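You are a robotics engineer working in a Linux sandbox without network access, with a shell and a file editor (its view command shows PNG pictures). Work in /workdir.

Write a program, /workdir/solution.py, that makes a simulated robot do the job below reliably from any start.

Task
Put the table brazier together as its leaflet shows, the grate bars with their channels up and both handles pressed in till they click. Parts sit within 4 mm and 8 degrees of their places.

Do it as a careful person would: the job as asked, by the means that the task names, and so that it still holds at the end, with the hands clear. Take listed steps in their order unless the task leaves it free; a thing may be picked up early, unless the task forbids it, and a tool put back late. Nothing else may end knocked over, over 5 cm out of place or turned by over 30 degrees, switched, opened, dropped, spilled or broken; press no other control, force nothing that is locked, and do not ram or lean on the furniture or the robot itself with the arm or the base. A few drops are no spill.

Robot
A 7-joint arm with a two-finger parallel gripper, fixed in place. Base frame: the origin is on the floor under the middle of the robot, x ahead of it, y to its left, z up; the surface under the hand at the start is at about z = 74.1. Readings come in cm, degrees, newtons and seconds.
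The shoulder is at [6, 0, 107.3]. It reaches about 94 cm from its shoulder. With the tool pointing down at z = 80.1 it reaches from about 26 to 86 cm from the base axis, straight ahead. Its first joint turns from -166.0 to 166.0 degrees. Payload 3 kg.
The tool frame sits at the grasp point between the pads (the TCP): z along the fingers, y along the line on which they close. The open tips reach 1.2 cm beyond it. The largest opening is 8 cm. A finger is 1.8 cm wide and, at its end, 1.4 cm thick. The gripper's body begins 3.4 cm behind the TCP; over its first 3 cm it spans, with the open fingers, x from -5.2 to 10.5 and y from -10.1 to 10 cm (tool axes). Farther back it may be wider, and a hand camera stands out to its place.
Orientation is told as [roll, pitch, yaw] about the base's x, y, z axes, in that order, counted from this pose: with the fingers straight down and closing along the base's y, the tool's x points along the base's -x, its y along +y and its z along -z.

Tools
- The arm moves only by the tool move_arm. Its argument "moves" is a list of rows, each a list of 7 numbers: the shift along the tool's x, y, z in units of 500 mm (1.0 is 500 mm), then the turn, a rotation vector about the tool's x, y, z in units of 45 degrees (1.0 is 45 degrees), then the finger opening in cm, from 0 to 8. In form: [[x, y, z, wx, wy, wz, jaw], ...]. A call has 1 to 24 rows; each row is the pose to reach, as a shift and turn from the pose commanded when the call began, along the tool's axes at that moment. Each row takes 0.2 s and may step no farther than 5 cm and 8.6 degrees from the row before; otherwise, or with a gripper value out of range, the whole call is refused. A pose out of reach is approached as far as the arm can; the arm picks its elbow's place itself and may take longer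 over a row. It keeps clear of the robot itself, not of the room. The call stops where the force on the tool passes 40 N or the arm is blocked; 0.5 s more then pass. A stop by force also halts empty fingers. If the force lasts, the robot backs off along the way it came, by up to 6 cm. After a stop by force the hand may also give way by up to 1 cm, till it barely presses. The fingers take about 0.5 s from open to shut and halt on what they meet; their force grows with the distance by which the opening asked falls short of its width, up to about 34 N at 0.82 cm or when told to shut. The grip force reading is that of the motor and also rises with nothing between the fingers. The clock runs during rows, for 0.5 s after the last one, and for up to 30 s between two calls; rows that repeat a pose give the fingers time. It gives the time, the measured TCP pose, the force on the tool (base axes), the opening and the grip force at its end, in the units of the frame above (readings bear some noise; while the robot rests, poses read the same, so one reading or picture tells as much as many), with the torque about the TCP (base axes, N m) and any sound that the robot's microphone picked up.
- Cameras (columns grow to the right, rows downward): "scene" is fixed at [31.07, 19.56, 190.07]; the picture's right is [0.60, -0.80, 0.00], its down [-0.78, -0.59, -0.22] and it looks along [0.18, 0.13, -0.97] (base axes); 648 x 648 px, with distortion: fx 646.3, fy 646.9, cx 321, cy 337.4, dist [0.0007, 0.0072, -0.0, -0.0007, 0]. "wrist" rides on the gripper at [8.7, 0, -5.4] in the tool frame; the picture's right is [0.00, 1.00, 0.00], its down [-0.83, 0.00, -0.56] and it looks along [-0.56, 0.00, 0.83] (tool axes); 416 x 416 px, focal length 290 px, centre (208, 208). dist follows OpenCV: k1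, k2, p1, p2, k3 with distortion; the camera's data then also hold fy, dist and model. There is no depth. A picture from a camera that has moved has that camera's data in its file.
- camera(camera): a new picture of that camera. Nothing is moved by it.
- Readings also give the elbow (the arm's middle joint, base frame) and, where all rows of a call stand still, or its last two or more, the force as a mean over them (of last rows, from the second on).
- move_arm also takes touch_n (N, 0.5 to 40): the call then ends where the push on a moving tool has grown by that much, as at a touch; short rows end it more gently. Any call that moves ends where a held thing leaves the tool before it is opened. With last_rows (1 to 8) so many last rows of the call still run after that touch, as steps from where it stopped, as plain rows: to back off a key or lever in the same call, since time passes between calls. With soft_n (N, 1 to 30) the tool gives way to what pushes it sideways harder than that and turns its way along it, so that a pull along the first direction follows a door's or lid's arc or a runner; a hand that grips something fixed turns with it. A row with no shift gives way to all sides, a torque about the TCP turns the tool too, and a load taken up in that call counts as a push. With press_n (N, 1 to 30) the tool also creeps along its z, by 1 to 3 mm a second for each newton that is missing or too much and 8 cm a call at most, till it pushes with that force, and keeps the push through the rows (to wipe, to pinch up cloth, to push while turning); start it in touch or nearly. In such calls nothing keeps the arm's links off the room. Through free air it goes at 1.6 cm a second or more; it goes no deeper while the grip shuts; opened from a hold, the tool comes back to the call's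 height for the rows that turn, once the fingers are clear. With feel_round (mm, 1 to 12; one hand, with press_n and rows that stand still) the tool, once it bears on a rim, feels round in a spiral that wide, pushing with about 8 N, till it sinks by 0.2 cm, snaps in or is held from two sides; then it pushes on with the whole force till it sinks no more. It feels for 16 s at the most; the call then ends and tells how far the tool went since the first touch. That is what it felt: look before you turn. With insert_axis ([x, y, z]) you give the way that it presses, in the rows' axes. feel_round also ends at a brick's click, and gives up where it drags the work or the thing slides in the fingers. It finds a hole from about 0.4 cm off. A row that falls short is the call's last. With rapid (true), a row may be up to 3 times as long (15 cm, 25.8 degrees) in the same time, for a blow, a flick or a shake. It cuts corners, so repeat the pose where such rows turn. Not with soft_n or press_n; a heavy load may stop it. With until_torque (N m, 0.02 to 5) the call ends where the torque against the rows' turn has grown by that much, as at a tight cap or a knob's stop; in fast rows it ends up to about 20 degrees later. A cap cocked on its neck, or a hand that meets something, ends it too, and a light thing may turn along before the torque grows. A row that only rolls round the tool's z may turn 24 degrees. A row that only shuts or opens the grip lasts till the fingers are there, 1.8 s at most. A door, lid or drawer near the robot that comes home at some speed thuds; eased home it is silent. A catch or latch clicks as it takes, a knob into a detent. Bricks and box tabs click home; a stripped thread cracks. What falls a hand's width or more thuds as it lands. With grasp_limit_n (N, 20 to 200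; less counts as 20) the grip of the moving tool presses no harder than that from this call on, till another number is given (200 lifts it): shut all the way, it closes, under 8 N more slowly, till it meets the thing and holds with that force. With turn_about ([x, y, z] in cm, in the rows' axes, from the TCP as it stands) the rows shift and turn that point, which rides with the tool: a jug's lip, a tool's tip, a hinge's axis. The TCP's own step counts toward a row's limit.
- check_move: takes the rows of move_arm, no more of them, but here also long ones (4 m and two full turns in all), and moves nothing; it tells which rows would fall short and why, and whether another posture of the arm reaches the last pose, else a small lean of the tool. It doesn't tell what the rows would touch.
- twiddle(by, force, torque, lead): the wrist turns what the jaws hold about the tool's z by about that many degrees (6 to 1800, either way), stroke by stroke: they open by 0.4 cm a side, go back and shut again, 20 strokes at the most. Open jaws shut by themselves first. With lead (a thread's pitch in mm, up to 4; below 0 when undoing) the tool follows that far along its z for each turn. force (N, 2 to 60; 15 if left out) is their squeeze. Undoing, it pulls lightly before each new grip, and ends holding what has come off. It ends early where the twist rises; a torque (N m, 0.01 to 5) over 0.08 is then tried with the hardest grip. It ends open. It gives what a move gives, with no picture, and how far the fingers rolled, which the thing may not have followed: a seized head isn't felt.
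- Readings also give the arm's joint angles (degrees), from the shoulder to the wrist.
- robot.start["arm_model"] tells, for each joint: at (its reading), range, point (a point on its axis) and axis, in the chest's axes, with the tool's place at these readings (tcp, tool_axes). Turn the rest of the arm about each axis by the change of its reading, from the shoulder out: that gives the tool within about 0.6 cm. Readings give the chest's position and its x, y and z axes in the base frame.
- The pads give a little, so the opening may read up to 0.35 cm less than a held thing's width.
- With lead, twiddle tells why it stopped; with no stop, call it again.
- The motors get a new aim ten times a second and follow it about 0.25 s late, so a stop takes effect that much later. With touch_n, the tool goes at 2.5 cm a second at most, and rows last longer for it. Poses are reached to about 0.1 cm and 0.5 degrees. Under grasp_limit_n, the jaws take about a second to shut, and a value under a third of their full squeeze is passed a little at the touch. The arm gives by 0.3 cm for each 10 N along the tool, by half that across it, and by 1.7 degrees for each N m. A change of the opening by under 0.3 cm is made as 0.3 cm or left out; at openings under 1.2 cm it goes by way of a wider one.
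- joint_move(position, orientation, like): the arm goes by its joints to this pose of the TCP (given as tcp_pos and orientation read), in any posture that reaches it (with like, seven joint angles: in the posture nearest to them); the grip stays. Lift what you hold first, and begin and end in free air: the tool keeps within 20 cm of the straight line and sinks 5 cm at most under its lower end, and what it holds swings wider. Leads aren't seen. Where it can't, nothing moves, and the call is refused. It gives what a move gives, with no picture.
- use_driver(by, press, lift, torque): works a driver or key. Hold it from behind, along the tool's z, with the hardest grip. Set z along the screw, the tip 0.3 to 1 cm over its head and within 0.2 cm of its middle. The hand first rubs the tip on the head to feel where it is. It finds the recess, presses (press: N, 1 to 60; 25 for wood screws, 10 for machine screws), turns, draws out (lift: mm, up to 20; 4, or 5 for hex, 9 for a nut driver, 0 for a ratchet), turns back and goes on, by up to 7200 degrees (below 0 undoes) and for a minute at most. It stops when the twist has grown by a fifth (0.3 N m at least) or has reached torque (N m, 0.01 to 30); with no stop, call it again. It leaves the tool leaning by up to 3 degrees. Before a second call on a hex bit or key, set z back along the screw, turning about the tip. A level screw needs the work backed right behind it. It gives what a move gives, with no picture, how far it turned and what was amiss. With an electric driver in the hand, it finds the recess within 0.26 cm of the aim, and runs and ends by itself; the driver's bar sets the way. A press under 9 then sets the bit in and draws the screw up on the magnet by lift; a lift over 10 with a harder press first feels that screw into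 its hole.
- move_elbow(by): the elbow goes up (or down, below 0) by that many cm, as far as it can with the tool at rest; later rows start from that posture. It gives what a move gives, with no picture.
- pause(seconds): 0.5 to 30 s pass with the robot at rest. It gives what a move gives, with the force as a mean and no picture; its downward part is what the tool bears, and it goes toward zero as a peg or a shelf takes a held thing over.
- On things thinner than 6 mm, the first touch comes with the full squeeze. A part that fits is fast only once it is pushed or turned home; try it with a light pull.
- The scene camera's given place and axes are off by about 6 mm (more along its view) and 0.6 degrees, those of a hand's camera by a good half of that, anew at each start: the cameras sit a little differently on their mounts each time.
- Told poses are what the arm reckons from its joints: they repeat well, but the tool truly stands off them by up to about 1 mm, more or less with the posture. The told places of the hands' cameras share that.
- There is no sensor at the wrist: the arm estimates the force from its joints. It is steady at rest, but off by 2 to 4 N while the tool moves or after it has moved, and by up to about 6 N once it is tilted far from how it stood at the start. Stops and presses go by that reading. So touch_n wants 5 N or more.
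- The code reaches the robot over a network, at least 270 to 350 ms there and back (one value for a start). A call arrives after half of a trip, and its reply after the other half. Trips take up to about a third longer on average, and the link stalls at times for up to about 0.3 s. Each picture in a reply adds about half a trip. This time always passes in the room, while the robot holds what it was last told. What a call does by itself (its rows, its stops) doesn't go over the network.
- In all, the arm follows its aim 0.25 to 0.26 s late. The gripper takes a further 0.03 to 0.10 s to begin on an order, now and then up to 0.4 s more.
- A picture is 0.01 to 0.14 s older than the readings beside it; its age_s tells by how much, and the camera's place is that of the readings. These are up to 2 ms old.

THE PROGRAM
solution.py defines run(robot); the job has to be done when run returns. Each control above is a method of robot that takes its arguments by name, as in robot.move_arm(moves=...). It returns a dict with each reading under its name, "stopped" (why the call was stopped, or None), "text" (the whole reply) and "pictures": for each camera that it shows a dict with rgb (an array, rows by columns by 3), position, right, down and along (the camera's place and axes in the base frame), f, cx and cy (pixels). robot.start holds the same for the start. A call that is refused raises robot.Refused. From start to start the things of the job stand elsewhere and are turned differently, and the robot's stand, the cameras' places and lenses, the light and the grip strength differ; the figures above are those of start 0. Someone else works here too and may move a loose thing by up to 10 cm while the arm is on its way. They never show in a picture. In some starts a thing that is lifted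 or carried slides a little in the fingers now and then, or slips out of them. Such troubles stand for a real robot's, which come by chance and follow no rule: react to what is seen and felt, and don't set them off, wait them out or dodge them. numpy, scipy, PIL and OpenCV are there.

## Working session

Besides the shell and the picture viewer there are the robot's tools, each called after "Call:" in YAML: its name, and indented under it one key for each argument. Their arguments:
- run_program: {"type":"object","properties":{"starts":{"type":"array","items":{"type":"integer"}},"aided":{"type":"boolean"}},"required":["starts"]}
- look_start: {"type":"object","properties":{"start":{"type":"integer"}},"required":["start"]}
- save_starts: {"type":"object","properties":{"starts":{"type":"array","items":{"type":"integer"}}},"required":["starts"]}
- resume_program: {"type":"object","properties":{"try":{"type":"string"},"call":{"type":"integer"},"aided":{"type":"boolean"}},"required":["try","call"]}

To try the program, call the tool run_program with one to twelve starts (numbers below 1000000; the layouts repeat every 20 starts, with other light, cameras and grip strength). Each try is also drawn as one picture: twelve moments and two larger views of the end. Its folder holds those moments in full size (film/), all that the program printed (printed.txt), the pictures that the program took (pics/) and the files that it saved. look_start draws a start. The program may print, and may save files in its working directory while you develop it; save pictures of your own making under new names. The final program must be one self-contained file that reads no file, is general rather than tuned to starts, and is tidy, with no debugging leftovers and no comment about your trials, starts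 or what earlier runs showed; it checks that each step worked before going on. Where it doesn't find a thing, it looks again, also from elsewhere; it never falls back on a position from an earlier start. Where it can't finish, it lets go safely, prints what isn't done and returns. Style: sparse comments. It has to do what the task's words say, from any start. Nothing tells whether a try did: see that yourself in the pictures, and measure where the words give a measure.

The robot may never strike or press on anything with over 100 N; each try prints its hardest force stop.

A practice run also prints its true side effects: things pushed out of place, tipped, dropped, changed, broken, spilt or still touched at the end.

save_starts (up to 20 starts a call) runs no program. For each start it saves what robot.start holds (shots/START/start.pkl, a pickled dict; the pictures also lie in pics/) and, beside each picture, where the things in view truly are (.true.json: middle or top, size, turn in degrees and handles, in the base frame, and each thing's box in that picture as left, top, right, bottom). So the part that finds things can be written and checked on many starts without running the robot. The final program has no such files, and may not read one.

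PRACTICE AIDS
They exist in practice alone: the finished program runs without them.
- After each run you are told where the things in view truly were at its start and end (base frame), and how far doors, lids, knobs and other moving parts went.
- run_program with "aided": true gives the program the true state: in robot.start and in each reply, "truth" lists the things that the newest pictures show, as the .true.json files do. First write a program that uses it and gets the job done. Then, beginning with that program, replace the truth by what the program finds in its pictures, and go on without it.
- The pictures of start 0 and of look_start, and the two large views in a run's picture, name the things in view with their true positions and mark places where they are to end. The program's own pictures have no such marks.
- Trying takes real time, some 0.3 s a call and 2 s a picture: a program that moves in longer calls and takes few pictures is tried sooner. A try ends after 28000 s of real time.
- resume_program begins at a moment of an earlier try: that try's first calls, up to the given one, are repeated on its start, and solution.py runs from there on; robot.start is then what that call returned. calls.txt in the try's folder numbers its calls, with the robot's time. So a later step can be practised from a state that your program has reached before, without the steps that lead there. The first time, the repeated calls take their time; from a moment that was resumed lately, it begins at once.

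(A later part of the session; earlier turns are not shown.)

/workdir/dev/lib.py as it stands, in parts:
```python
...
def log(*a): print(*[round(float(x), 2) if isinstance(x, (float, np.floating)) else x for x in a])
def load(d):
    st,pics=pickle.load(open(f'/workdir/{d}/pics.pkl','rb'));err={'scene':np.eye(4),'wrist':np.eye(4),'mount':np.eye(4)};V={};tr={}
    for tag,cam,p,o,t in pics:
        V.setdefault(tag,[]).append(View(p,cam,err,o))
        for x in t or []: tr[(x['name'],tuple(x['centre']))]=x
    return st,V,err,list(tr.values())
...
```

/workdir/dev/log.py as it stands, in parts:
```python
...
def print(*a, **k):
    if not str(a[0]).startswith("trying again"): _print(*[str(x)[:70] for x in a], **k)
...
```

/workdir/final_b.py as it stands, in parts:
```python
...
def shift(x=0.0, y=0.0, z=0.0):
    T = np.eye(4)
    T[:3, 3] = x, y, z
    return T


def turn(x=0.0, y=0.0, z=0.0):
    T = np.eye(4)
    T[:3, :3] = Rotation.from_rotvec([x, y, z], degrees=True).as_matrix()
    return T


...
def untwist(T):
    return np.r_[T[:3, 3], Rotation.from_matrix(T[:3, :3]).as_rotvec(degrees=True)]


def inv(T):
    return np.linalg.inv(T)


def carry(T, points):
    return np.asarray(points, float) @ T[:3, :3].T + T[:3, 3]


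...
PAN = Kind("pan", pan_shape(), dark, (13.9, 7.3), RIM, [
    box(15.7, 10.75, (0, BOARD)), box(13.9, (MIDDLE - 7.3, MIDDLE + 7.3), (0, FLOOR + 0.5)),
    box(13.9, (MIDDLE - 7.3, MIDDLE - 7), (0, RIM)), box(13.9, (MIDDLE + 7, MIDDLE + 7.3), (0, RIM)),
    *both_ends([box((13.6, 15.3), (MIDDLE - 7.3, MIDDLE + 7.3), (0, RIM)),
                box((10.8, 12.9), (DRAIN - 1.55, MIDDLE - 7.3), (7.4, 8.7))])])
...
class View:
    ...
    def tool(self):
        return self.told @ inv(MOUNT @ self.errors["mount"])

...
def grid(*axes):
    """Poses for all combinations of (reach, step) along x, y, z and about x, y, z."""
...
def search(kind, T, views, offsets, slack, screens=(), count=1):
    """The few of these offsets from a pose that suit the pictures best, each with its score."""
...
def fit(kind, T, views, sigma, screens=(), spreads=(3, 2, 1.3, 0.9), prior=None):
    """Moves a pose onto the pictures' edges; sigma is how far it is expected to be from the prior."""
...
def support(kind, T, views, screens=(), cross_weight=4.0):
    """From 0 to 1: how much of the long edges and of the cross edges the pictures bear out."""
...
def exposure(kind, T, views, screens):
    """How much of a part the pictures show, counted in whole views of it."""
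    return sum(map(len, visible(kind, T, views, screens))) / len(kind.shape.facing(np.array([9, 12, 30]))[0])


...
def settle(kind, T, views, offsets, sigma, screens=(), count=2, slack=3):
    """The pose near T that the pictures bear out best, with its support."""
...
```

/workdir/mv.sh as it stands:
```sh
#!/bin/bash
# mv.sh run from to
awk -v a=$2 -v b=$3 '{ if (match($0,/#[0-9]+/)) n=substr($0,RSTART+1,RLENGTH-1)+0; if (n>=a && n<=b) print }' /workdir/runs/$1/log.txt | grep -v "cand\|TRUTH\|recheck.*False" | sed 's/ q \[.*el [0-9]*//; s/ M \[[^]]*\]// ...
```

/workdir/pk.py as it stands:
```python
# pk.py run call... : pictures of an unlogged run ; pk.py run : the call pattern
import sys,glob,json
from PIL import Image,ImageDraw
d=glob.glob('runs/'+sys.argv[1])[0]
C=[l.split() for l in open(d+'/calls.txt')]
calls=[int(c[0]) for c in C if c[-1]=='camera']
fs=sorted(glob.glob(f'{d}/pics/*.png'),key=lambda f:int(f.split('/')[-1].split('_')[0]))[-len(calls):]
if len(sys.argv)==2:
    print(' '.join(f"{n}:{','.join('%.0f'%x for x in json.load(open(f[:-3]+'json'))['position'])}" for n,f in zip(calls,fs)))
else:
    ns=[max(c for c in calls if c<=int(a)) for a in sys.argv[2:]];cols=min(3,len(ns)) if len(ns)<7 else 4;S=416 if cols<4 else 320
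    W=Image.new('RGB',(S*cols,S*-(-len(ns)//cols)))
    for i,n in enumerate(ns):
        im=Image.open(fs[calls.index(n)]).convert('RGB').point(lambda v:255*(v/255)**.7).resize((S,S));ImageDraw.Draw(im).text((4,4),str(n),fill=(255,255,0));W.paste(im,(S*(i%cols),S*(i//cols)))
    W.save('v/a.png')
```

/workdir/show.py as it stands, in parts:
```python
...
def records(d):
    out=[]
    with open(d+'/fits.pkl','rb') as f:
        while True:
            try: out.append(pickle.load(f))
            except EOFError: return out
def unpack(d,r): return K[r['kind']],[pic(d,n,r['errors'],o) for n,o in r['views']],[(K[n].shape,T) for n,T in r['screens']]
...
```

Call:
run_program:
  starts: [3100,47121,9382,610443,28564,731905,5526,88247]

```text
start 3100: the program ran to its end; ended at 1147 s after 533 calls; force stops 0; side effects: none; picture: runs/059_start3100/film.png
truly, at the start (base frame, cm): brazier pan middle [55.5, 39.6, 78.2], turned -48.0 degrees; grate bar middle [20.6, 48.5, 76.1], turned 54.0 degrees; grate bar middle [22.6, 51.2, 76.1], turned 54.0 degrees; grate bar middle [24.6, 54.0, 76.1], turned 54.0 degrees; grate bar middle [26.6, 56.8, 76.1], turned 54.0 degrees; grate bar middle [28.6, 59.5, 76.1], turned 54.0 degrees; grate bar middle [30.6, 62.3, 76.1], turned 54.0 degrees; grate bar middle [32.6, 65.0, 76.1], turned 54.0 degrees; grate bar middle [34.6, 67.8, 76.1], turned 54.0 degrees; grate bar middle [36.6, 70.5, 76.1], turned 54.0 degrees; grate comb middle [41.5, 27.0, 75.9], turned -51.0 degrees; grate comb middle [44.4, 29.4, 75.9], turned -51.0 degrees; grease gutter middle [38.1, 24.2, 75.1], turned -51.0 degrees; small firebrick middle [66.3, -3.2, 75.2], turned -121.0 degrees; small firebrick middle [68.7, 8.0,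 75.2], turned 42.0 degrees; small firebrick middle [74.3, 13.1, 75.2], turned 42.0 degrees
truly, at the end (base frame, cm): brazier pan middle [55.5, 39.7, 78.2], turned -48.0 degrees; grate bar middle [64.5, 31.7, 84.5], turned -48.0 degrees; grate bar middle [62.4, 33.9, 84.5], turned -48.0 degrees; grate bar middle [60.4, 36.1, 84.5], turned -48.0 degrees; grate bar middle [58.4, 38.3, 84.5], turned -48.0 degrees; grate bar middle [56.4, 40.5, 84.5], turned -48.0 degrees; grate bar middle [54.4, 42.8, 84.5], turned -48.0 degrees; grate bar middle [52.4, 45.0, 84.5], turned -48.0 degrees; grate bar middle [50.4, 47.2, 84.5], turned -48.0 degrees; grate bar middle [48.3, 49.4, 84.5], turned -48.0 degrees; grate comb middle [61.5, 45.2, 83.1], turned -48.0 degrees; grate comb middle [52.8, 37.3, 83.1], turned -48.0 degrees; grease gutter middle [49.7, 34.3, 82.0], turned -48.0 degrees; small firebrick middle [50.9, 48.1, 80.2], turned -48.0 degrees; small firebrick middle [63.5, 34.3, 80.2], turned -48.0 degrees; small firebrick middle [55.1, 43.5, 80.2], turned -48.0 degrees
trying again: the part slipped out of the fingers
trying again: the pan was not where it had been
trying again: the part slipped out of the fingers
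the brazier is assembled

start 47121: the program ran to its end; ended at 1016 s after 502 calls; force stops 0; side effects: none; picture: runs/059_start47121/film.png
truly, at the start (base frame, cm): brazier pan middle [73.6, 15.0, 78.7], turned -94.0 degrees; grate bar middle [55.8, 51.7, 76.6], turned -14.0 degrees; grate bar middle [59.1, 50.8, 76.6], turned -14.0 degrees; grate bar middle [62.4, 50.0, 76.6], turned -14.0 degrees; grate bar middle [65.7, 49.2, 76.6], turned -14.0 degrees; grate bar middle [69.0, 48.3, 76.6], turned -14.0 degrees; grate bar middle [72.3, 47.5, 76.6], turned -14.0 degrees; grate bar middle [75.6, 46.7, 76.6], turned -14.0 degrees; grate bar middle [78.9, 45.8, 76.6], turned -14.0 degrees; grate bar middle [82.2, 45.0, 76.6], turned -14.0 degrees; grate comb middle [55.6, 17.4, 76.3], turned -93.0 degrees; grate comb middle [59.4, 17.1, 76.3], turned -93.0 degrees; grease gutter middle [51.2, 17.6, 75.5], turned -93.0 degrees; small firebrick middle [52.1, -15.3, 75.6], turned -104.0 degrees; small firebrick middle [60.4, -21.6, 75.6], turned -7.0 degrees; small firebrick middle [68.0, -22.5, 75.6], turned -7.0 degrees
truly, at the end (base frame, cm): brazier pan middle [73.7, 15.1, 78.7], turned -94.0 degrees; grate bar middle [74.1, 3.1, 85.0], turned -94.0 degrees; grate bar middle [74.3, 6.0, 85.0], turned -94.0 degrees; grate bar middle [74.5, 9.0, 85.0], turned -94.0 degrees; grate bar middle [74.7, 12.0, 85.0], turned -94.0 degrees; grate bar middle [74.9, 15.0, 85.0], turned -94.0 degrees; grate bar middle [75.1, 18.0, 85.0], turned -94.0 degrees; grate bar middle [75.4, 21.0, 85.0], turned -94.0 degrees; grate bar middle [75.5, 24.0, 85.0], turned -94.0 degrees; grate bar middle [75.7, 27.0, 85.0], turned -94.0 degrees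; grate comb middle [81.9, 14.5, 83.5], turned -94.0 degrees; grate comb middle [70.1, 15.4, 83.5], turned -94.0 degrees; grease gutter middle [65.7, 15.6, 82.4], turned -94.0 degrees; small firebrick middle [76.2, 18.1, 80.6], turned -94.0 degrees; small firebrick middle [76.6, 24.2, 80.6], turned -94.0 degrees; small firebrick middle [75.3, 5.6, 80.6], turned -94.0 degrees
the brazier is assembled

start 9382: the program ran to its end; ended at 1026 s after 500 calls; force stops 0; side effects: none; picture: runs/059_start9382/film.png
truly, at the start (base frame, cm): brazier pan middle [66.3, 18.7, 78.6], turned -83.0 degrees; grate bar middle [40.8, 49.0, 76.5], turned 1.0 degrees; grate bar middle [44.2, 49.1, 76.5], turned 1.0 degrees; grate bar middle [47.6, 49.1, 76.5], turned 1.0 degrees; grate bar middle [51.0, 49.2, 76.5], turned 1.0 degrees; grate bar middle [54.4, 49.3, 76.5], turned 1.0 degrees; grate bar middle [57.8, 49.4, 76.5], turned 1.0 degrees; grate bar middle [61.2, 49.4, 76.5], turned 1.0 degrees; grate bar middle [64.6, 49.5, 76.5], turned 1.0 degrees; grate bar middle [68.0, 49.6, 76.5], turned 1.0 degrees; grate comb middle [46.9, 15.9, 76.3], turned -86.0 degrees; grate comb middle [50.6, 16.2, 76.3], turned -86.0 degrees; grease gutter middle [42.5, 15.6, 75.5], turned -86.0 degrees; small firebrick middle [51.0, -15.4, 75.6], turned 6.0 degrees; small firebrick middle [58.5, -14.6, 75.6], turned 6.0 degrees; small firebrick middle [66.1, -13.9, 75.6], turned 6.0 degrees
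truly, at the end (base frame, cm): brazier pan middle [66.2, 18.7, 78.6], turned -83.0 degrees; grate bar middle [69.1, 7.0, 84.9], turned -83.0 degrees; grate bar middle [68.6, 10.0, 84.9], turned -83.0 degrees; grate bar middle [68.2, 12.9, 84.9], turned -83.0 degrees; grate bar middle [67.8, 15.9, 84.9], turned -83.0 degrees; grate bar middle [67.4, 18.9, 84.9], turned -83.0 degrees; grate bar middle [67.0, 21.9, 84.9], turned -83.0 degrees; grate bar middle [66.7, 24.8, 84.9], turned -83.0 degrees; grate bar middle [66.2, 27.8, 84.9], turned -83.0 degrees; grate bar middle [65.8, 30.8, 84.9], turned -83.0 degrees; grate comb middle [74.3, 19.8, 83.5], turned -83.0 degrees; grate comb middle [62.6, 18.3, 83.5], turned -83.0 degrees; grease gutter middle [58.3, 17.7, 82.4], turned -83.0 degrees; small firebrick middle [67.3, 28.2, 80.6], turned -83.0 degrees; small firebrick middle [69.6, 9.7, 80.6], turned -83.0 degrees; small firebrick middle [68.1, 22.0, 80.6], turned -82.0 degrees
trying again: a firebrick does not sit right
trying again: the part slipped out of the fingers
the brazier is assembled

start 610443: the program ran to its end; ended at 1123 s after 519 calls; force stops 0; side effects: none; picture: runs/059_start610443/film.png
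truly, at the start (base frame, cm): brazier pan middle [71.9, 10.4, 79.7], turned -85.0 degrees; grate bar middle [49.8, 39.0, 77.6], turned 8.0 degrees; grate bar middle [53.2, 39.4, 77.6], turned 8.0 degrees; grate bar middle [56.5, 39.9, 77.6], turned 8.0 degrees; grate bar middle [59.9, 40.4, 77.6], turned 8.0 degrees; grate bar middle [63.3, 40.8, 77.6], turned 8.0 degrees; grate bar middle [66.6, 41.3, 77.6], turned 8.0 degrees; grate bar middle [70.0, 41.8, 77.6], turned 8.0 degrees; grate bar middle [73.4, 42.2, 77.6], turned 8.0 degrees; grate bar middle [76.7, 42.7, 77.6], turned 8.0 degrees; grate comb middle [52.1, 8.6, 77.4], turned -86.0 degrees; grate comb middle [55.9, 8.9, 77.4], turned -86.0 degrees; grease gutter middle [47.7, 8.4, 76.5], turned -86.0 degrees; small firebrick middle [56.9, -30.6, 76.6], turned -166.0 degrees; small firebrick middle [63.9, -23.9, 76.6], turned 4.0 degrees; small firebrick middle [77.2, -29.0, 76.6], turned -161.0 degrees
truly, at the end (base frame, cm): brazier pan middle [72.0, 10.4, 79.7], turned -85.0 degrees; grate bar middle [74.3, -1.3, 86.0], turned -85.0 degrees; grate bar middle [74.0, 1.6, 86.0], turned -85.0 degrees; grate bar middle [73.8, 4.6, 86.0], turned -85.0 degrees; grate bar middle [73.5, 7.6, 86.0], turned -85.0 degrees; grate bar middle [73.2, 10.6, 86.0], turned -85.0 degrees; grate bar middle [73.0, 13.6, 86.0], turned -85.0 degrees; grate bar middle [72.7, 16.6, 86.0], turned -85.0 degrees; grate bar middle [72.5, 19.5, 86.0], turned -85.0 degrees; grate bar middle [72.1, 22.6, 86.0], turned -85.0 degrees; grate comb middle [80.2, 11.2, 84.6], turned -85.0 degrees; grate comb middle [68.4, 10.2, 84.6], turned -85.0 degrees; grease gutter middle [64.1, 9.7, 83.4], turned -85.0 degrees; small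 firebrick middle [73.5, 19.9, 81.6], turned 95.0 degrees; small firebrick middle [75.1, 1.3, 81.6], turned -85.0 degrees; small firebrick middle [74.0, 13.8, 81.6], turned 95.0 degrees
the brazier is assembled

start 28564: the program ran to its end; ended at 1051 s after 500 calls; force stops 0; side effects: none; picture: runs/059_start28564/film.png
truly, at the start (base frame, cm): brazier pan middle [64.4, 16.3, 79.1], turned -82.0 degrees; grate bar middle [42.1, 49.7, 77.0], turned 3.0 degrees; grate bar middle [45.5, 49.9, 77.0], turned 3.0 degrees; grate bar middle [48.9, 50.1, 77.0], turned 3.0 degrees; grate bar middle [52.3, 50.2, 77.0], turned 3.0 degrees; grate bar middle [55.7, 50.4, 77.0], turned 3.0 degrees; grate bar middle [59.1, 50.6, 77.0], turned 3.0 degrees; grate bar middle [62.5, 50.8, 77.0], turned 3.0 degrees; grate bar middle [65.9, 51.0, 77.0], turned 3.0 degrees; grate bar middle [69.3, 51.2, 77.0], turned 3.0 degrees; grate comb middle [41.9, 18.7, 76.8], turned -80.0 degrees; grate comb middle [45.6, 19.4, 76.8], turned -80.0 degrees; grease gutter middle [37.6, 17.9, 76.0], turned -80.0 degrees; small firebrick middle [45.2, -20.6, 76.1], turned 9.0 degrees; small firebrick middle [52.8, -23.5, 76.1], turned 26.0 degrees; small firebrick middle [60.2, -18.2, 76.1], turned 9.0 degrees
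truly, at the end (base frame, cm): brazier pan middle [64.5, 16.3, 79.1], turned -82.0 degrees; grate bar middle [67.4, 4.7, 85.4], turned -82.0 degrees; grate bar middle [66.9, 7.6, 85.4], turned -82.0 degrees; grate bar middle [66.5, 10.6, 85.4], turned -82.0 degrees; grate bar middle [66.1, 13.6, 85.4], turned -82.0 degrees; grate bar middle [65.7, 16.5, 85.4], turned -82.0 degrees; grate bar middle [65.3, 19.5, 85.4], turned -82.0 degrees; grate bar middle [64.9, 22.5, 85.4], turned -82.0 degrees; grate bar middle [64.5, 25.5, 85.4], turned -82.0 degrees; grate bar middle [64.1, 28.5, 85.4], turned -82.0 degrees; grate comb middle [72.6, 17.5, 84.0], turned -82.0 degrees; grate comb middle [60.8, 15.9, 84.0], turned -82.0 degrees; grease gutter middle [56.6, 15.3, 82.9], turned -82.0 degrees; small firebrick middle [68.0, 7.3, 81.1], turned -82.0 degrees; small firebrick middle [65.5, 25.9, 81.1], turned 98.0 degrees; small firebrick middle [66.3, 19.8, 81.1], turned -82.0 degrees
trying again: the firebrick is not where it was
trying again: the pan was not where it had been
the brazier is assembled

start 731905: the program ran to its end; ended at 940 s after 466 calls; force stops 0; side effects: none; picture: runs/059_start731905/film.png
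truly, at the start (base frame, cm): brazier pan middle [66.2, 4.1, 79.8], turned -90.0 degrees; grate bar middle [50.8, 34.6, 77.7], turned 12.0 degrees; grate bar middle [54.1, 35.3, 77.7], turned 12.0 degrees; grate bar middle [57.5, 36.0, 77.7], turned 12.0 degrees; grate bar middle [60.8, 36.7, 77.7], turned 12.0 degrees; grate bar middle [64.1, 37.4, 77.7], turned 12.0 degrees; grate bar middle [67.5, 38.2, 77.7], turned 12.0 degrees; grate bar middle [70.8, 38.9, 77.7], turned 12.0 degrees; grate bar middle [74.1, 39.6, 77.7], turned 12.0 degrees; grate bar middle [77.4, 40.3, 77.7], turned 12.0 degrees; grate comb middle [47.0, 4.3, 77.5], turned -88.0 degrees; grate comb middle [50.8, 4.4, 77.5], turned -88.0 degrees; grease gutter middle [42.6, 4.1, 76.6], turned -88.0 degrees; small firebrick middle [48.7, -30.3, 76.7], turned 2.0 degrees; small firebrick middle [56.3, -30.0, 76.7], turned 2.0 degrees; small firebrick middle [63.9, -29.7, 76.7], turned 2.0 degrees
truly, at the end (base frame, cm): brazier pan middle [66.3, 4.1, 79.8], turned -90.0 degrees; grate bar middle [67.6, -7.8, 86.1], turned -90.0 degrees; grate bar middle [67.5, -4.8, 86.1], turned -90.0 degrees; grate bar middle [67.5, -1.8, 86.1], turned -90.0 degrees; grate bar middle [67.5, 1.2, 86.1], turned -90.0 degrees; grate bar middle [67.5, 4.2, 86.1], turned -90.0 degrees; grate bar middle [67.6, 7.2, 86.1], turned -90.0 degrees; grate bar middle [67.5, 10.2, 86.1], turned -90.0 degrees; grate bar middle [67.5, 13.2, 86.1], turned -90.0 degrees; grate bar middle [67.6, 16.2, 86.1], turned -90.0 degrees; grate comb middle [74.4, 4.2, 84.7], turned -90.0 degrees; grate comb middle [62.6, 4.2, 84.7], turned -90.0 degrees; grease gutter middle [58.2, 4.2, 83.5], turned -90.0 degrees; small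 firebrick middle [68.5, 13.5, 81.7], turned -90.0 degrees; small firebrick middle [68.4, -5.1, 81.7], turned -90.0 degrees; small firebrick middle [68.5, 7.2, 81.7], turned -89.0 degrees
the brazier is assembled

start 5526: the program ran to its end; ended at 1215 s after 586 calls; force stops 0; side effects: none; picture: runs/059_start5526/film.png
truly, at the start (base frame, cm): brazier pan middle [72.0, 19.1, 78.1], turned -94.0 degrees; grate bar middle [53.2, 48.8, 76.0], turned 2.0 degrees; grate bar middle [56.6, 48.9, 76.0], turned 2.0 degrees; grate bar middle [60.0, 49.0, 76.0], turned 2.0 degrees; grate bar middle [63.4, 49.1, 76.0], turned 2.0 degrees; grate bar middle [66.8, 49.2, 76.0], turned 2.0 degrees; grate bar middle [70.2, 49.3, 76.0], turned 2.0 degrees; grate bar middle [73.6, 49.4, 76.0], turned 2.0 degrees; grate bar middle [77.0, 49.5, 76.0], turned 2.0 degrees; grate bar middle [80.4, 49.6, 76.0], turned 2.0 degrees; grate comb middle [52.1, 19.8, 75.7], turned -93.0 degrees; grate comb middle [55.9, 19.7, 75.7], turned -93.0 degrees; grease gutter middle [47.7, 20.1, 74.9], turned -93.0 degrees; small firebrick middle [56.4, -18.7, 75.0], turned -170.0 degrees; small firebrick middle [64.9, -15.4, 75.0], turned -1.0 degrees; small firebrick middle [72.5, -15.5, 75.0], turned -1.0 degrees
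truly, at the end (base frame, cm): brazier pan middle [72.1, 19.1, 78.1], turned -94.0 degrees; grate bar middle [72.5, 7.1, 84.4], turned -94.0 degrees; grate bar middle [73.0, 16.1, 84.4], turned -94.0 degrees; grate bar middle [72.7, 10.1, 84.4], turned -94.0 degrees; grate bar middle [72.9, 13.1, 84.4], turned -94.0 degrees; grate bar middle [73.3, 19.1, 84.4], turned -94.0 degrees; grate bar middle [73.5, 22.1, 84.4], turned -94.0 degrees; grate bar middle [73.7, 25.1, 84.4], turned -94.0 degrees; grate bar middle [73.9, 28.0, 84.4], turned -94.0 degrees; grate bar middle [74.1, 31.1, 84.4], turned -94.0 degrees; grate comb middle [80.2, 18.6, 82.9], turned -94.0 degrees; grate comb middle [68.4, 19.4, 82.9], turned -94.0 degrees; grease gutter middle [64.1, 19.7, 81.8], turned -94.0 degrees; small firebrick middle [75.0, 28.3, 80.0], turned 86.0 degrees; small firebrick middle [73.6, 9.6, 80.0], turned -94.0 degrees; small firebrick middle [74.1, 15.9, 80.0], turned -94.0 degrees
trying again: the fingers did not get round the grate bar
trying again: the fingers did not get round the grate bar
trying again: the pan was not where it had been
the brazier is assembled

start 88247: the program ran to its end; ended at 932 s after 468 calls; force stops 0; side effects: none; picture: runs/059_start88247/film.png
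truly, at the start (base frame, cm): brazier pan middle [58.5, 14.6, 79.5], turned -84.0 degrees; grate bar middle [39.9, 47.5, 77.4], turned 6.0 degrees; grate bar middle [43.3, 47.9, 77.4], turned 6.0 degrees; grate bar middle [46.6, 48.2, 77.4], turned 6.0 degrees; grate bar middle [50.0, 48.6, 77.4], turned 6.0 degrees; grate bar middle [53.4, 49.0, 77.4], turned 6.0 degrees; grate bar middle [56.8, 49.3, 77.4], turned 6.0 degrees; grate bar middle [60.2, 49.7, 77.4], turned 6.0 degrees; grate bar middle [63.5, 50.0, 77.4], turned 6.0 degrees; grate bar middle [66.9, 50.4, 77.4], turned 6.0 degrees; grate comb middle [40.6, 14.1, 77.2], turned -84.0 degrees; grate comb middle [44.4, 14.5, 77.2], turned -84.0 degrees; grease gutter middle [36.2, 13.7, 76.4], turned -84.0 degrees; small firebrick middle [41.1, -23.2, 76.5], turned 144.0 degrees; small firebrick middle [50.7, -18.0, 76.5], turned -176.0 degrees; small firebrick middle [58.2, -24.5, 76.5], turned 6.0 degrees
truly, at the end (base frame, cm): brazier pan middle [58.5, 14.6, 79.5], turned -83.0 degrees; grate bar middle [61.2, 3.0, 85.8], turned -83.0 degrees; grate bar middle [60.8, 5.9, 85.8], turned -83.0 degrees; grate bar middle [60.4, 8.9, 85.8], turned -83.0 degrees; grate bar middle [60.1, 11.9, 85.8], turned -83.0 degrees; grate bar middle [59.7, 14.8, 85.8], turned -83.0 degrees; grate bar middle [59.4, 17.8, 85.8], turned -83.0 degrees; grate bar middle [59.1, 20.8, 85.8], turned -83.0 degrees; grate bar middle [58.7, 23.8, 85.8], turned -83.0 degrees; grate bar middle [58.4, 26.8, 85.8], turned -83.0 degrees; grate comb middle [66.6, 15.7, 84.4], turned -84.0 degrees; grate comb middle [54.9, 14.3, 84.4], turned -84.0 degrees; grease gutter middle [50.6, 13.7, 83.3], turned -83.0 degrees; small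 firebrick middle [59.7, 24.2, 81.5], turned 97.0 degrees; small firebrick middle [61.8, 5.6, 81.5], turned 97.0 degrees; small firebrick middle [60.4, 18.0, 81.5], turned -83.0 degrees
the brazier is assembled
```

```bash
cd /workdir && ls runs/059_start3100/film; cat > t59.py <<'EOF'
import glob,json,sys
from PIL import Image,ImageDraw
out=[]
for d in sorted(glob.glob('runs/059*')):
    calls=[int(l.split()[0]) for l in open(d+'/calls.txt') if l.rstrip().endswith('camera')]
    fs=sorted(glob.glob(f'{d}/pics/*.png'),key=lambda f:int(f.split('/')[-1].split('_')[0]))[-len(calls):]
    z=[json.load(open(f[:-3]+'json'))['position'][2] for f in fs]
    for i in range(5,len(z)-4):
        if z[i]<112 and all(x>112 for x in z[i+1:i+5]): print(d,calls[i],calls[i+5]);out+=[(d[5:]+' %d'%calls[i],fs[i]),(d[5:]+' %d'%calls[i+5],fs[i+5])]
W=Image.new('RGB',(416*3,832))
for i,(t,f) in enumerate(out[:6]):
    im=Image.open(f).convert('RGB').point(lambda v:255*(v/255)**.7);ImageDraw.Draw(im).text((4,4),t,fill=(255,255,0));W.paste(im,(416*(i//2),416*(i%2)))
W.save('v/a.png')
EOF
python3 t59.py; python3 - <<'EOF'
import glob,re,numpy as np,collections
Q=collections.defaultdict(list)
for f in glob.glob('/workdir/runs/0[45]*/log.txt'):
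    if f.split('/')[-2][:3] not in('047','048','053','058'): continue
    prev=''
    for l in open(f):
        if l.startswith('====='): cur=l[6:].strip()
        m=re.search(r'pan pan moved.*support ([\d.]+)',l)
        if m and ' hold ' in prev: Q[cur].append(float(m.group(1)))
        prev=l
for k,v in Q.items(): print(k,len(v),np.percentile(v,[0,10,50]).round(2))
EOF
```

```text
00_0s.png
01_34s.png
02_88s.png
03_129s.png
04_189s.png
05_244s.png
06_349s.png
07_453s.png
08_641s.png
09_908s.png
10_1008s.png
11_1147s.png
runs/059_start28564 430 439
runs/059_start3100 440 449
runs/059_start5526 505 514
firebrick 1 32 [0.48 0.5  0.53]
firebrick 2 32 [0.45 0.47 0.51]
firebrick 3 32 [0.47 0.51 0.52]
firebrick 4 33 [0.45 0.5  0.54]
grease pot 32 [0.4  0.43 0.5 ]
gutter 39 [0.41 0.47 0.51]
comb 1 32 [0.43 0.5  0.56]
comb 2 32 [0.45 0.47 0.51]
grate bar 1 32 [0.41 0.44 0.5 ]
grate bar 2 32 [0.43 0.47 0.52]
grate bar 3 32 [0.38 0.42 0.48]
grate bar 4 32 [0.44 0.44 0.49]
grate bar 5 32 [0.38 0.41 0.48]
grate bar 6 32 [0.45 0.47 0.51]
grate bar 7 32 [0.5  0.5  0.54]
grate bar 8 34 [0.43 0.45 0.49]
grate bar 9 33 [0.3  0.37 0.44]
handle 1 34 [0.43 0.45 0.48]
handle 2 32 [0.4  0.45 0.48]
```

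View /workdir/v/a.png

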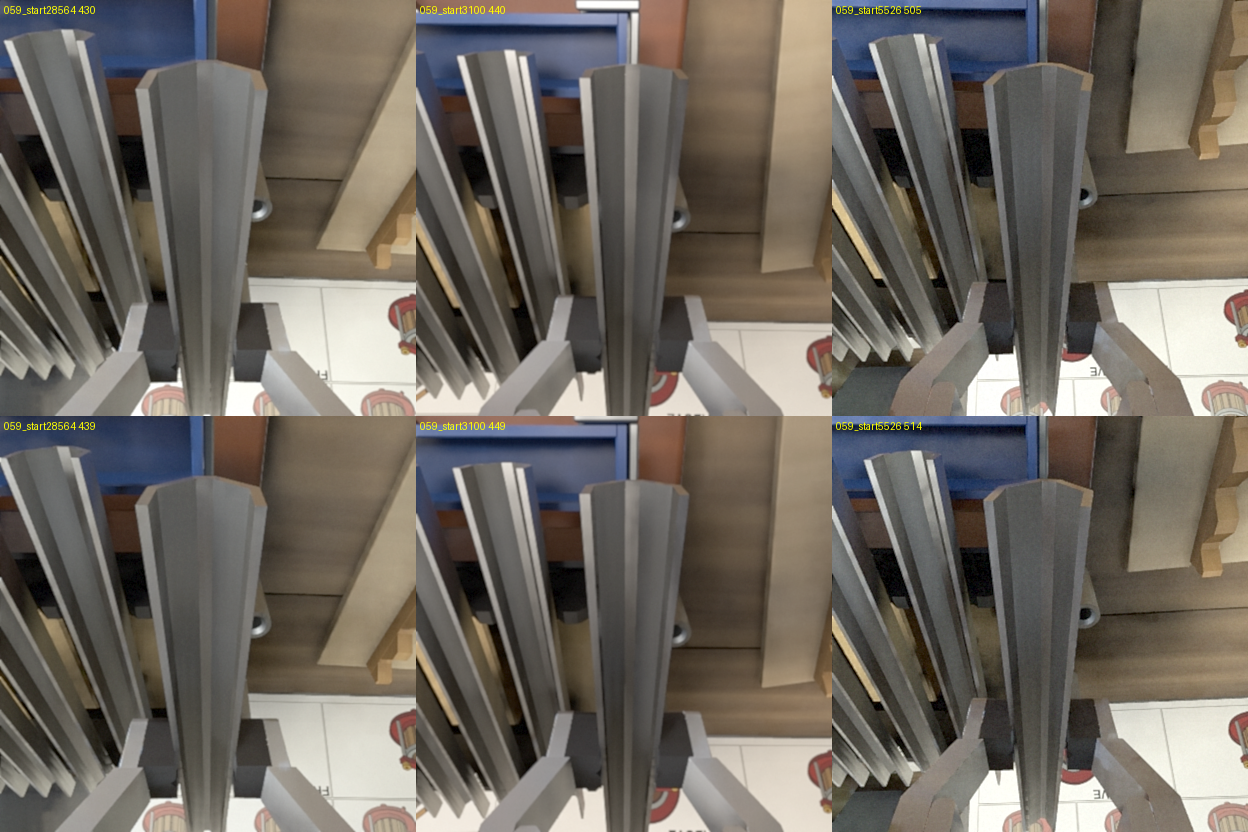

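```bash
cd /workdir && cat > t60.py <<'EOF'
__name__='x';exec(open('show.py').read())
import collections
Q=collections.defaultdict(list)
for d in sorted(glob.glob('runs/058*')+glob.glob('runs/053*')):
    R=records(d);name={}
    for l in open(d+'/log.txt'):
        if l.startswith('====='): cur=l[6:].strip()
        if 'pan pan moved' in l: name[int(l.split()[0][1:])]=cur
    for r in R:
        if r['tag']=='pan':
            r['errors'].setdefault('mount',np.eye(4))
            k,vs,sc=unpack(d,r)
            m=untwist(inv(r['before'])@r['pose'])
            Q[name[r['n']],len(vs)].append((exposure(PAN,r['pose'],vs,sc),support(PAN,r['pose'],vs,sc),abs(m[:2]).max(),abs(m[5])))
for k,v in sorted(Q.items(),key=lambda x:x[0][1]):
    v=np.array(v);print(k,len(v),'expo',np.percentile(v[:,0],[0,50,100]).round(3).tolist(),'sup %.2f'%v[:,1].min(),'moved',v[:,2:].max(0))
EOF
export OMP_NUM_THREADS=1; time python3 t60.py; ./mv.sh 058_start213 286 300 | cut -c1-150
```

```text
('firebrick 1', 1) 16 expo [0.178, 0.201, 0.243] sup 0.48 moved [0.08 0.06]
('firebrick 2', 1) 16 expo [0.175, 0.216, 0.265] sup 0.47 moved [0.08 0.05]
('firebrick 3', 1) 16 expo [0.146, 0.177, 0.235] sup 0.51 moved [0.04 0.03]
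('firebrick 4', 1) 17 expo [0.09, 0.145, 0.201] sup 0.45 moved [0.09 0.06]
('grease pot', 1) 16 expo [0.095, 0.109, 0.23] sup 0.40 moved [0.12 0.02]
('gutter', 1) 20 expo [0.092, 0.129, 0.179] sup 0.45 moved [0.1  0.06]
('comb 1', 1) 16 expo [0.203, 0.254, 0.31] sup 0.49 moved [0.1  0.05]
('comb 2', 1) 16 expo [0.183, 0.233, 0.281] sup 0.45 moved [0.08 0.04]
('grate bar 1', 1) 16 expo [0.108, 0.135, 0.154] sup 0.44 moved [0.07 0.05]
('grate bar 2', 1) 16 expo [0.123, 0.155, 0.175] sup 0.45 moved [0.06 0.04]
('grate bar 3', 1) 16 expo [0.1, 0.124, 0.152] sup 0.42 moved [0.24 0.66]
('grate bar 4', 1) 16 expo [0.082, 0.119, 0.139] sup 0.44 moved [0.04 0.05]
('grate bar 5', 1) 16 expo [0.093, 0.109, 0.128] sup 0.38 moved [0.07 0.03]
('grate bar 6', 1) 16 expo [0.123, 0.162, 0.201] sup 0.46 moved [0.06 0.02]
('grate bar 7', 1) 16 expo [0.089, 0.144, 0.165] sup 0.50 moved [0.1  0.05]
('grate bar 8', 1) 18 expo [0.124, 0.144, 0.188] sup 0.43 moved [0.08 0.04]
('grate bar 9', 1) 16 expo [0.036, 0.067, 0.115] sup 0.40 moved [0.05 0.03]
('handle 1', 1) 16 expo [0.089, 0.11, 0.146] sup 0.43 moved [0.06 0.03]
('handle 2', 1) 16 expo [0.095, 0.114, 0.158] sup 0.40 moved [0.08 0.05]
('firebrick 1', 2) 16 expo [0.715, 0.748, 0.814] sup 0.50 moved [0.03 0.03]
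('firebrick 2', 2) 16 expo [0.705, 0.757, 0.814] sup 0.46 moved [0.04 0.04]
('firebrick 3', 2) 16 expo [0.684, 0.718, 0.781] sup 0.49 moved [0.06 0.13]
('firebrick 4', 2) 16 expo [0.601, 0.641, 0.685] sup 0.46 moved [0.05 0.09]
('grease pot', 2) 16 expo [0.404, 0.435, 0.483] sup 0.46 moved [0.11 0.09]
('gutter', 2) 16 expo [0.757, 0.81, 0.857] sup 0.49 moved [0.18 0.16]
('comb 1', 2) 16 expo [0.877, 0.934, 0.994] sup 0.51 moved [0.05 0.03]
('comb 2', 2) 16 expo [0.872, 0.947, 0.975] sup 0.48 moved [0.04 0.04]
('grate bar 1', 2) 16 expo [0.532, 0.575, 0.628] sup 0.45 moved [0.08 0.04]
('grate bar 2', 2) 16 expo [0.491, 0.559, 0.61] sup 0.44 moved [0.06 0.04]
('grate bar 3', 2) 16 expo [0.456, 0.492, 0.586] sup 0.43 moved [0.17 0.12]
('grate bar 4', 2) 16 expo [0.434, 0.494, 0.585] sup 0.45 moved [0.06 0.22]
('grate bar 5', 2) 16 expo [0.403, 0.478, 0.562] sup 0.44 moved [0.07 0.08]
('grate bar 6', 2) 16 expo [0.438, 0.5, 0.573] sup 0.44 moved [0.07 0.07]
('grate bar 7', 2) 16 expo [0.397, 0.471, 0.542] sup 0.45 moved [0.1  0.03]
('grate bar 8', 2) 16 expo [0.449, 0.487, 0.531] sup 0.43 moved [0.07 0.03]
('grate bar 9', 2) 16 expo [0.347, 0.399, 0.459] sup 0.45 moved [0.06 0.05]
('handle 1', 2) 16 expo [0.262, 0.296, 0.317] sup 0.44 moved [0.05 0.04]
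('handle 2', 2) 16 expo [0.278, 0.291, 0.305] sup 0.43 moved [0.04 0.06]
('firebrick 4', 3) 4 expo [1.356, 1.394, 1.436] sup 0.50 moved [0.03 0.05]
('comb 1', 3) 14 expo [1.081, 1.451, 1.624] sup 0.52 moved [0.14 0.08]
('comb 2', 3) 2 expo [1.283, 1.307, 1.331] sup 0.57 moved [0.07 0.03]
('grate bar 8', 3) 2 expo [0.772, 0.778, 0.784] sup 0.64 moved [0.09 0.03]
('grate bar 9', 3) 3 expo [0.741, 0.761, 0.899] sup 0.64 moved [0.1  0.05]
('firebrick 4', 5) 3 expo [0.158, 0.175, 0.484] sup 0.55 moved [0.11 0.08]
('grate bar 5', 5) 2 expo [0.451, 0.481, 0.51] sup 0.59 moved [0.13 0.05]
('gutter', 5) 2 expo [0.844, 0.877, 0.911] sup 0.57 moved [0.08 0.13]
('grease pot', 5) 3 expo [0.132, 0.137, 0.871] sup 0.60 moved [0.05 0.02]
('handle 1', 5) 1 expo [0.777, 0.777, 0.777] sup 0.57 moved [0.04 0.02]
('firebrick 3', 5) 1 expo [0.118, 0.118, 0.118] sup 0.57 moved [0.07 0.  ]
('firebrick 2', 5) 1 expo [0.125, 0.125, 0.125] sup 0.56 moved [0.08 0.  ]
 mv#286 t615.3 n5 [50.44 33.21 77.64] [-0.2 0.3 82.6] F [-0.2 0.2 0.1] jaw 1.96 1.97 0.0 {'touch_n': 7} 
 mv#287 t616.8 n2 [50.43 33.23 77.67] [-0.1 0.1 82.3] F [-0.4 -0.1 0.7] jaw 0.0 1.66 31.7 
 mv#288 t619.0 n7 [50.45 33.18 80.69] [-0.1 0.1 82.3] F [0.7 0.6 -0.2] jaw 0.0 1.66 31.9 
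put [0. 0.62 0.62 -0. -0. 0. ] [0.41 3.84] 49.5 -44.13
 mv#289 t623.6 n17 [64.34 -1.51 89.16] [-0.2 -0.2 -0.1] F [-0.1 1.2 -0.8] jaw 0.0 1.66 31.7 
 #290 hold grate bar moved [-0.02 0. -0.07 0.02 0.24 0.07] support 0.78 err [-0.02 0.05 -0.08] tilt 0.38 0
 #290 pan pan moved [-0.08 0.24 0. 0. -0. -0.66] support 0.45 err [-0.11 0.11 -0.09] tilt 0.01 0
 mv#291 t626.5 n4 [64.58 -1.32 88.72] [-0.3 -0.1 -1. ] F [-0.6 0.4 -0.9] jaw 0.0 1.66 32.1 
 mv#292 t627.5 n1 [64.58 -1.35 88.35] [-0.1 -0.4 -1.4] F [0.8 1. -0.3] jaw 0.0 1.66 31.7 
 mv#293 t630.1 n8 [64.57 -1.38 86.67] [-0.1 -0.2 -1.3] F [-0.1 -0.9 4.2] jaw 0.0 1.66 31.7 {'touch_n': 6} 
seated -0.03 [-0.1 -0.9 4.2]
 mv#294 t631.1 n1 [64.57 -1.38 86.67] [-0.1 -0.2 -1.2] F [0.1 -1.3 4.2] jaw 0.0 1.66 32.0 
 mv#295 t632.9 n2 [64.57 -1.54 86.7 ] [-0.2 -0.2 -1.4] F [-0.3 -2.8 3.2] jaw 1.95 2.04 2.2 
 mv#296 t635.2 n7 [64.55 -1.37 89.09] [-0.1 -0.2 -1.3] F [0. 2.1 -1.5] jaw 1.95 1.97 0.0 
 mv#297 t636.8 n4 [63.38 -5.36 92.67] [-0.1 -0.3 -1.3] F [-0.1 0.5 1. ] jaw 8.0 7.99 0.0 
 mv#299 t639.0 n4 [63.62 1.54 92.64] [0.2 0. -1.4] F [-1. -0.9 0.8] jaw 8.0 7.99 0.1 
 #300 pan pan moved [0.04 -0.17 0. -0. -0. 0.12] support 0.43 err [-0.07 -0.06 -0.09] tilt 0.01 0
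roll 0 0 0.79 0.79
 #300 refit grate bar moved [0.1 0.06 -0.03 -0.17 0.22 0.49] support 0.83 err [-0.07 0.01 -0.06] tilt 0.28 0
placed grate bar True [0.1 0.06 -0.03 -0.17 0.22 0.49]
roll 0 0 0.83 0.83
 #300 refit grate bar moved [0.05 0.02 -0.02 -0.23 0.09 0.49] support 0.87 err [-0.07 -0.02 -0.06] tilt 0.25 0
placed grate bar True [0.05 0.02 -0.02 -0.23 0.09 0.49]
roll 0 0 0.83 0.83
 #300 refit grate bar moved [0.11 0.06 -0.03 -0.27 0.26 0.6 ] support 0.92 err [-0.05 0.01 -0.07] tilt 0.38 0
placed grate bar True [0.11 0.06 -0.03 -0.27 0.26 0.6 ]
===== grate bar 4
plan 0.67 [0. 0.] [-2. 0.52 -0. ]
 lean 0.54 wrist 2.93 50.03 1.96 [0.09 3.38]
real	1m3.610s
user	1m2.260s
sys	0m0.418s
```

```bash
cd /workdir && cat > t61.py <<'EOF'
__name__='x';exec(open('show.py').read())
rng=np.random.default_rng(int(sys.argv[1]));out=[]
sigma=[0.03, 0.03, 0.001, 0.001, 0.001, 0.05];G=grid((1.2, 0.1), (1.2, 0.1), 0, 0, 0, (3, 0.75))
for d in sorted(glob.glob('runs/058*')+glob.glob('runs/053*')+glob.glob('runs/04[78]*'))[int(sys.argv[1])::2]:
    R=records(d);name={}
    for l in open(d+'/log.txt'):
        if l.startswith('====='): cur=l[6:].strip()
        if 'pan pan moved' in l: name[int(l.split()[0][1:])]=cur
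    for r in R:
        if r['tag']=='pan' and len(r['views'])==1:
            r['errors'].setdefault('mount',np.eye(4))
            k,vs,sc=unpack(d,r);base=fit(PAN,r['before'],vs,sigma,sc,(2,1.3));spot=carry(inv(base),vs[0].tool[:3,3])
            for pert in (0,1):
                a=rng.uniform(0,6.28);P=base@shift(*rng.uniform(.25,1.1)*np.array([np.cos(a),np.sin(a)]))@turn(z=rng.uniform(-1.5,1.5)) if pert else r['before']
                T=fit(PAN,P,vs,sigma,sc,(2,1.3));q=support(PAN,T,vs,sc);b,M=settle(PAN,T,vs,G,sigma,sc)
                e=lambda X:np.linalg.norm(carry(X,spot)-carry(base,spot))
                out.append((d[5:],r['n'],name[r['n']],pert,exposure(PAN,T,vs,sc),q,b,e(T),e(M)))
pickle.dump(out,open(f'v/t61_{sys.argv[1]}.pkl','wb'))
EOF
export OMP_NUM_THREADS=1; time (python3 t61.py 0 & python3 t61.py 1; wait); cat > t62.py <<'EOF'
import pickle,numpy as np
O=sum((pickle.load(open(f'v/t61_{i}.pkl','rb')) for i in (0,1)),[])
print(len(O))
for o in sorted((o for o in O if not o[3]),key=lambda o:o[5]-o[6])[:12]: print(o[:3],np.round(o[4:],2))
A=np.array([o[3:] for o in O]);p,x,q,b,eT,eM=A.T
for name,m in (('.06',.06),('.04+.005/x',.04+.005/x),('.04+.008/x',.04+.008/x)):
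    acc=b>np.maximum(q+m,.4);e=np.where(acc,eM,eT);Q=np.where(acc,b,q)
    print(name,'false',((p==0)&acc).sum(),'| shifted: ok',((p==1)&(e<.2)).sum(),'alarm',((p==1)&(e>=.2)&(Q<=.35)).sum(),'missed',((p==1)&(e>=.2)&(Q>.35)).sum())
EOF
python3 t62.py
```

```text
1242
('058_start213', 290, 'grate bar 3') [0.16 0.33 0.45 0.   0.19]
('047_start113', 413, 'grate bar 9') [0.06 0.41 0.46 0.   0.19]
('058_start2047', 144, 'grease pot') [0.1  0.55 0.59 0.   0.01]
('058_start12345', 325, 'grate bar 5') [0.11 0.43 0.47 0.   0.14]
('048_start120', 402, 'grate bar 9') [0.04 0.33 0.36 0.   0.41]
('053_start123', 419, 'grate bar 5') [0.11 0.5  0.52 0.   0.03]
('053_start126', 334, 'grate bar 5') [0.09 0.46 0.49 0.   0.02]
('048_start135', 340, 'grate bar 5') [0.13 0.39 0.41 0.   0.2 ]
('048_start120', 342, 'grate bar 6') [0.15 0.47 0.5  0.   0.08]
('053_start129', 127, 'grease pot') [0.11 0.45 0.48 0.   0.03]
('058_start2047', 124, 'firebrick 4') [0.09 0.53 0.55 0.   0.36]
('053_start123', 376, 'grate bar 4') [0.11 0.5  0.52 0.   0.01]
.06 false 1 | shifted: ok 479 alarm 76 missed 66
.04+.005/x false 1 | shifted: ok 476 alarm 77 missed 68
.04+.008/x false 1 | shifted: ok 462 alarm 91 missed 68
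real	4m57.324s
user	9m38.789s
sys	0m6.762s
```

```bash
cd /workdir && python3 pk.py 059_start5526 | tr ' ' '\n' | awk -F: '$1>350 && $1<510' | tr '\n' ' '; echo; python3 pk.py 059_start9382 | tr ' ' '\n' | awk -F: '$1>33 && $1<175' | tr '\n' ' '
```

```text
351:70,38,84 356:70,38,84 358:62,23,93 366:62,26,97 368:62,19,97 370:69,37,90 372:72,38,84 379:58,52,98 381:60,39,98 383:57,36,102 385:72,32,98 387:79,41,99 389:70,37,90 391:72,40,83 396:73,40,83 398:64,27,92 406:62,29,97 408:62,22,97 419:28,23,118 421:36,9,118 423:37,-8,118 425:53,-12,103 427:61,-10,101 429:49,21,102 431:58,44,101 433:52,47,103 435:64,37,101 437:55,15,103 439:62,-21,101 441:69,37,90 443:72,40,83 448:72,40,83 450:65,30,92 458:62,32,97 460:62,25,97 470:28,23,118 472:36,9,118 474:37,-8,118 476:54,-12,103 478:60,-10,101 484:49,21,102 486:58,44,101 488:52,47,103 490:64,37,101 492:55,15,103 494:62,-21,101 496:69,37,90 498:71,38,84 503:71,38,84 505:63,32,93 507:28,23,118 509:36,9,118 
35:48,-24,90 37:52,-24,85 43:59,26,90 52:58,31,93 54:59,24,93 56:55,-24,90 58:59,-23,85 64:61,9,90 73:61,12,93 75:62,5,93 77:63,-23,90 79:67,-22,85 85:59,21,89 93:59,24,93 95:60,17,93 97:75,-28,89 99:79,-28,84 104:79,-28,84 106:60,16,90 115:60,18,93 117:61,11,93 119:62,21,99 121:57,10,99 123:67,11,103 125:66,1,100 127:76,6,100 129:53,-13,91 131:55,-10,87 137:66,19,92 148:49,20,91 150:50,13,91 152:47,1,90 154:43,2,85 159:43,2,84 161:60,4,91 170:64,4,95 172:57,3,95 
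```

```bash
cd /workdir && python3 pk.py 059_start5526 370 372 385 389 391 396; cp v/a.png v/b.png; python3 pk.py 059_start9382 106 115 117 119 123 127; python3 pk.py 059_start5526 | tr ' ' '\n' | awk -F: '$1>300 && $1<358' | tr '\n' ' '
```

```text
305:61,17,97 307:61,10,97 309:53,37,90 311:57,40,85 317:64,17,93 325:62,20,97 327:61,13,97 329:63,37,90 331:67,38,85 337:63,20,94 345:62,23,97 347:61,16,97 349:67,38,90 351:70,38,84 356:70,38,84 
```

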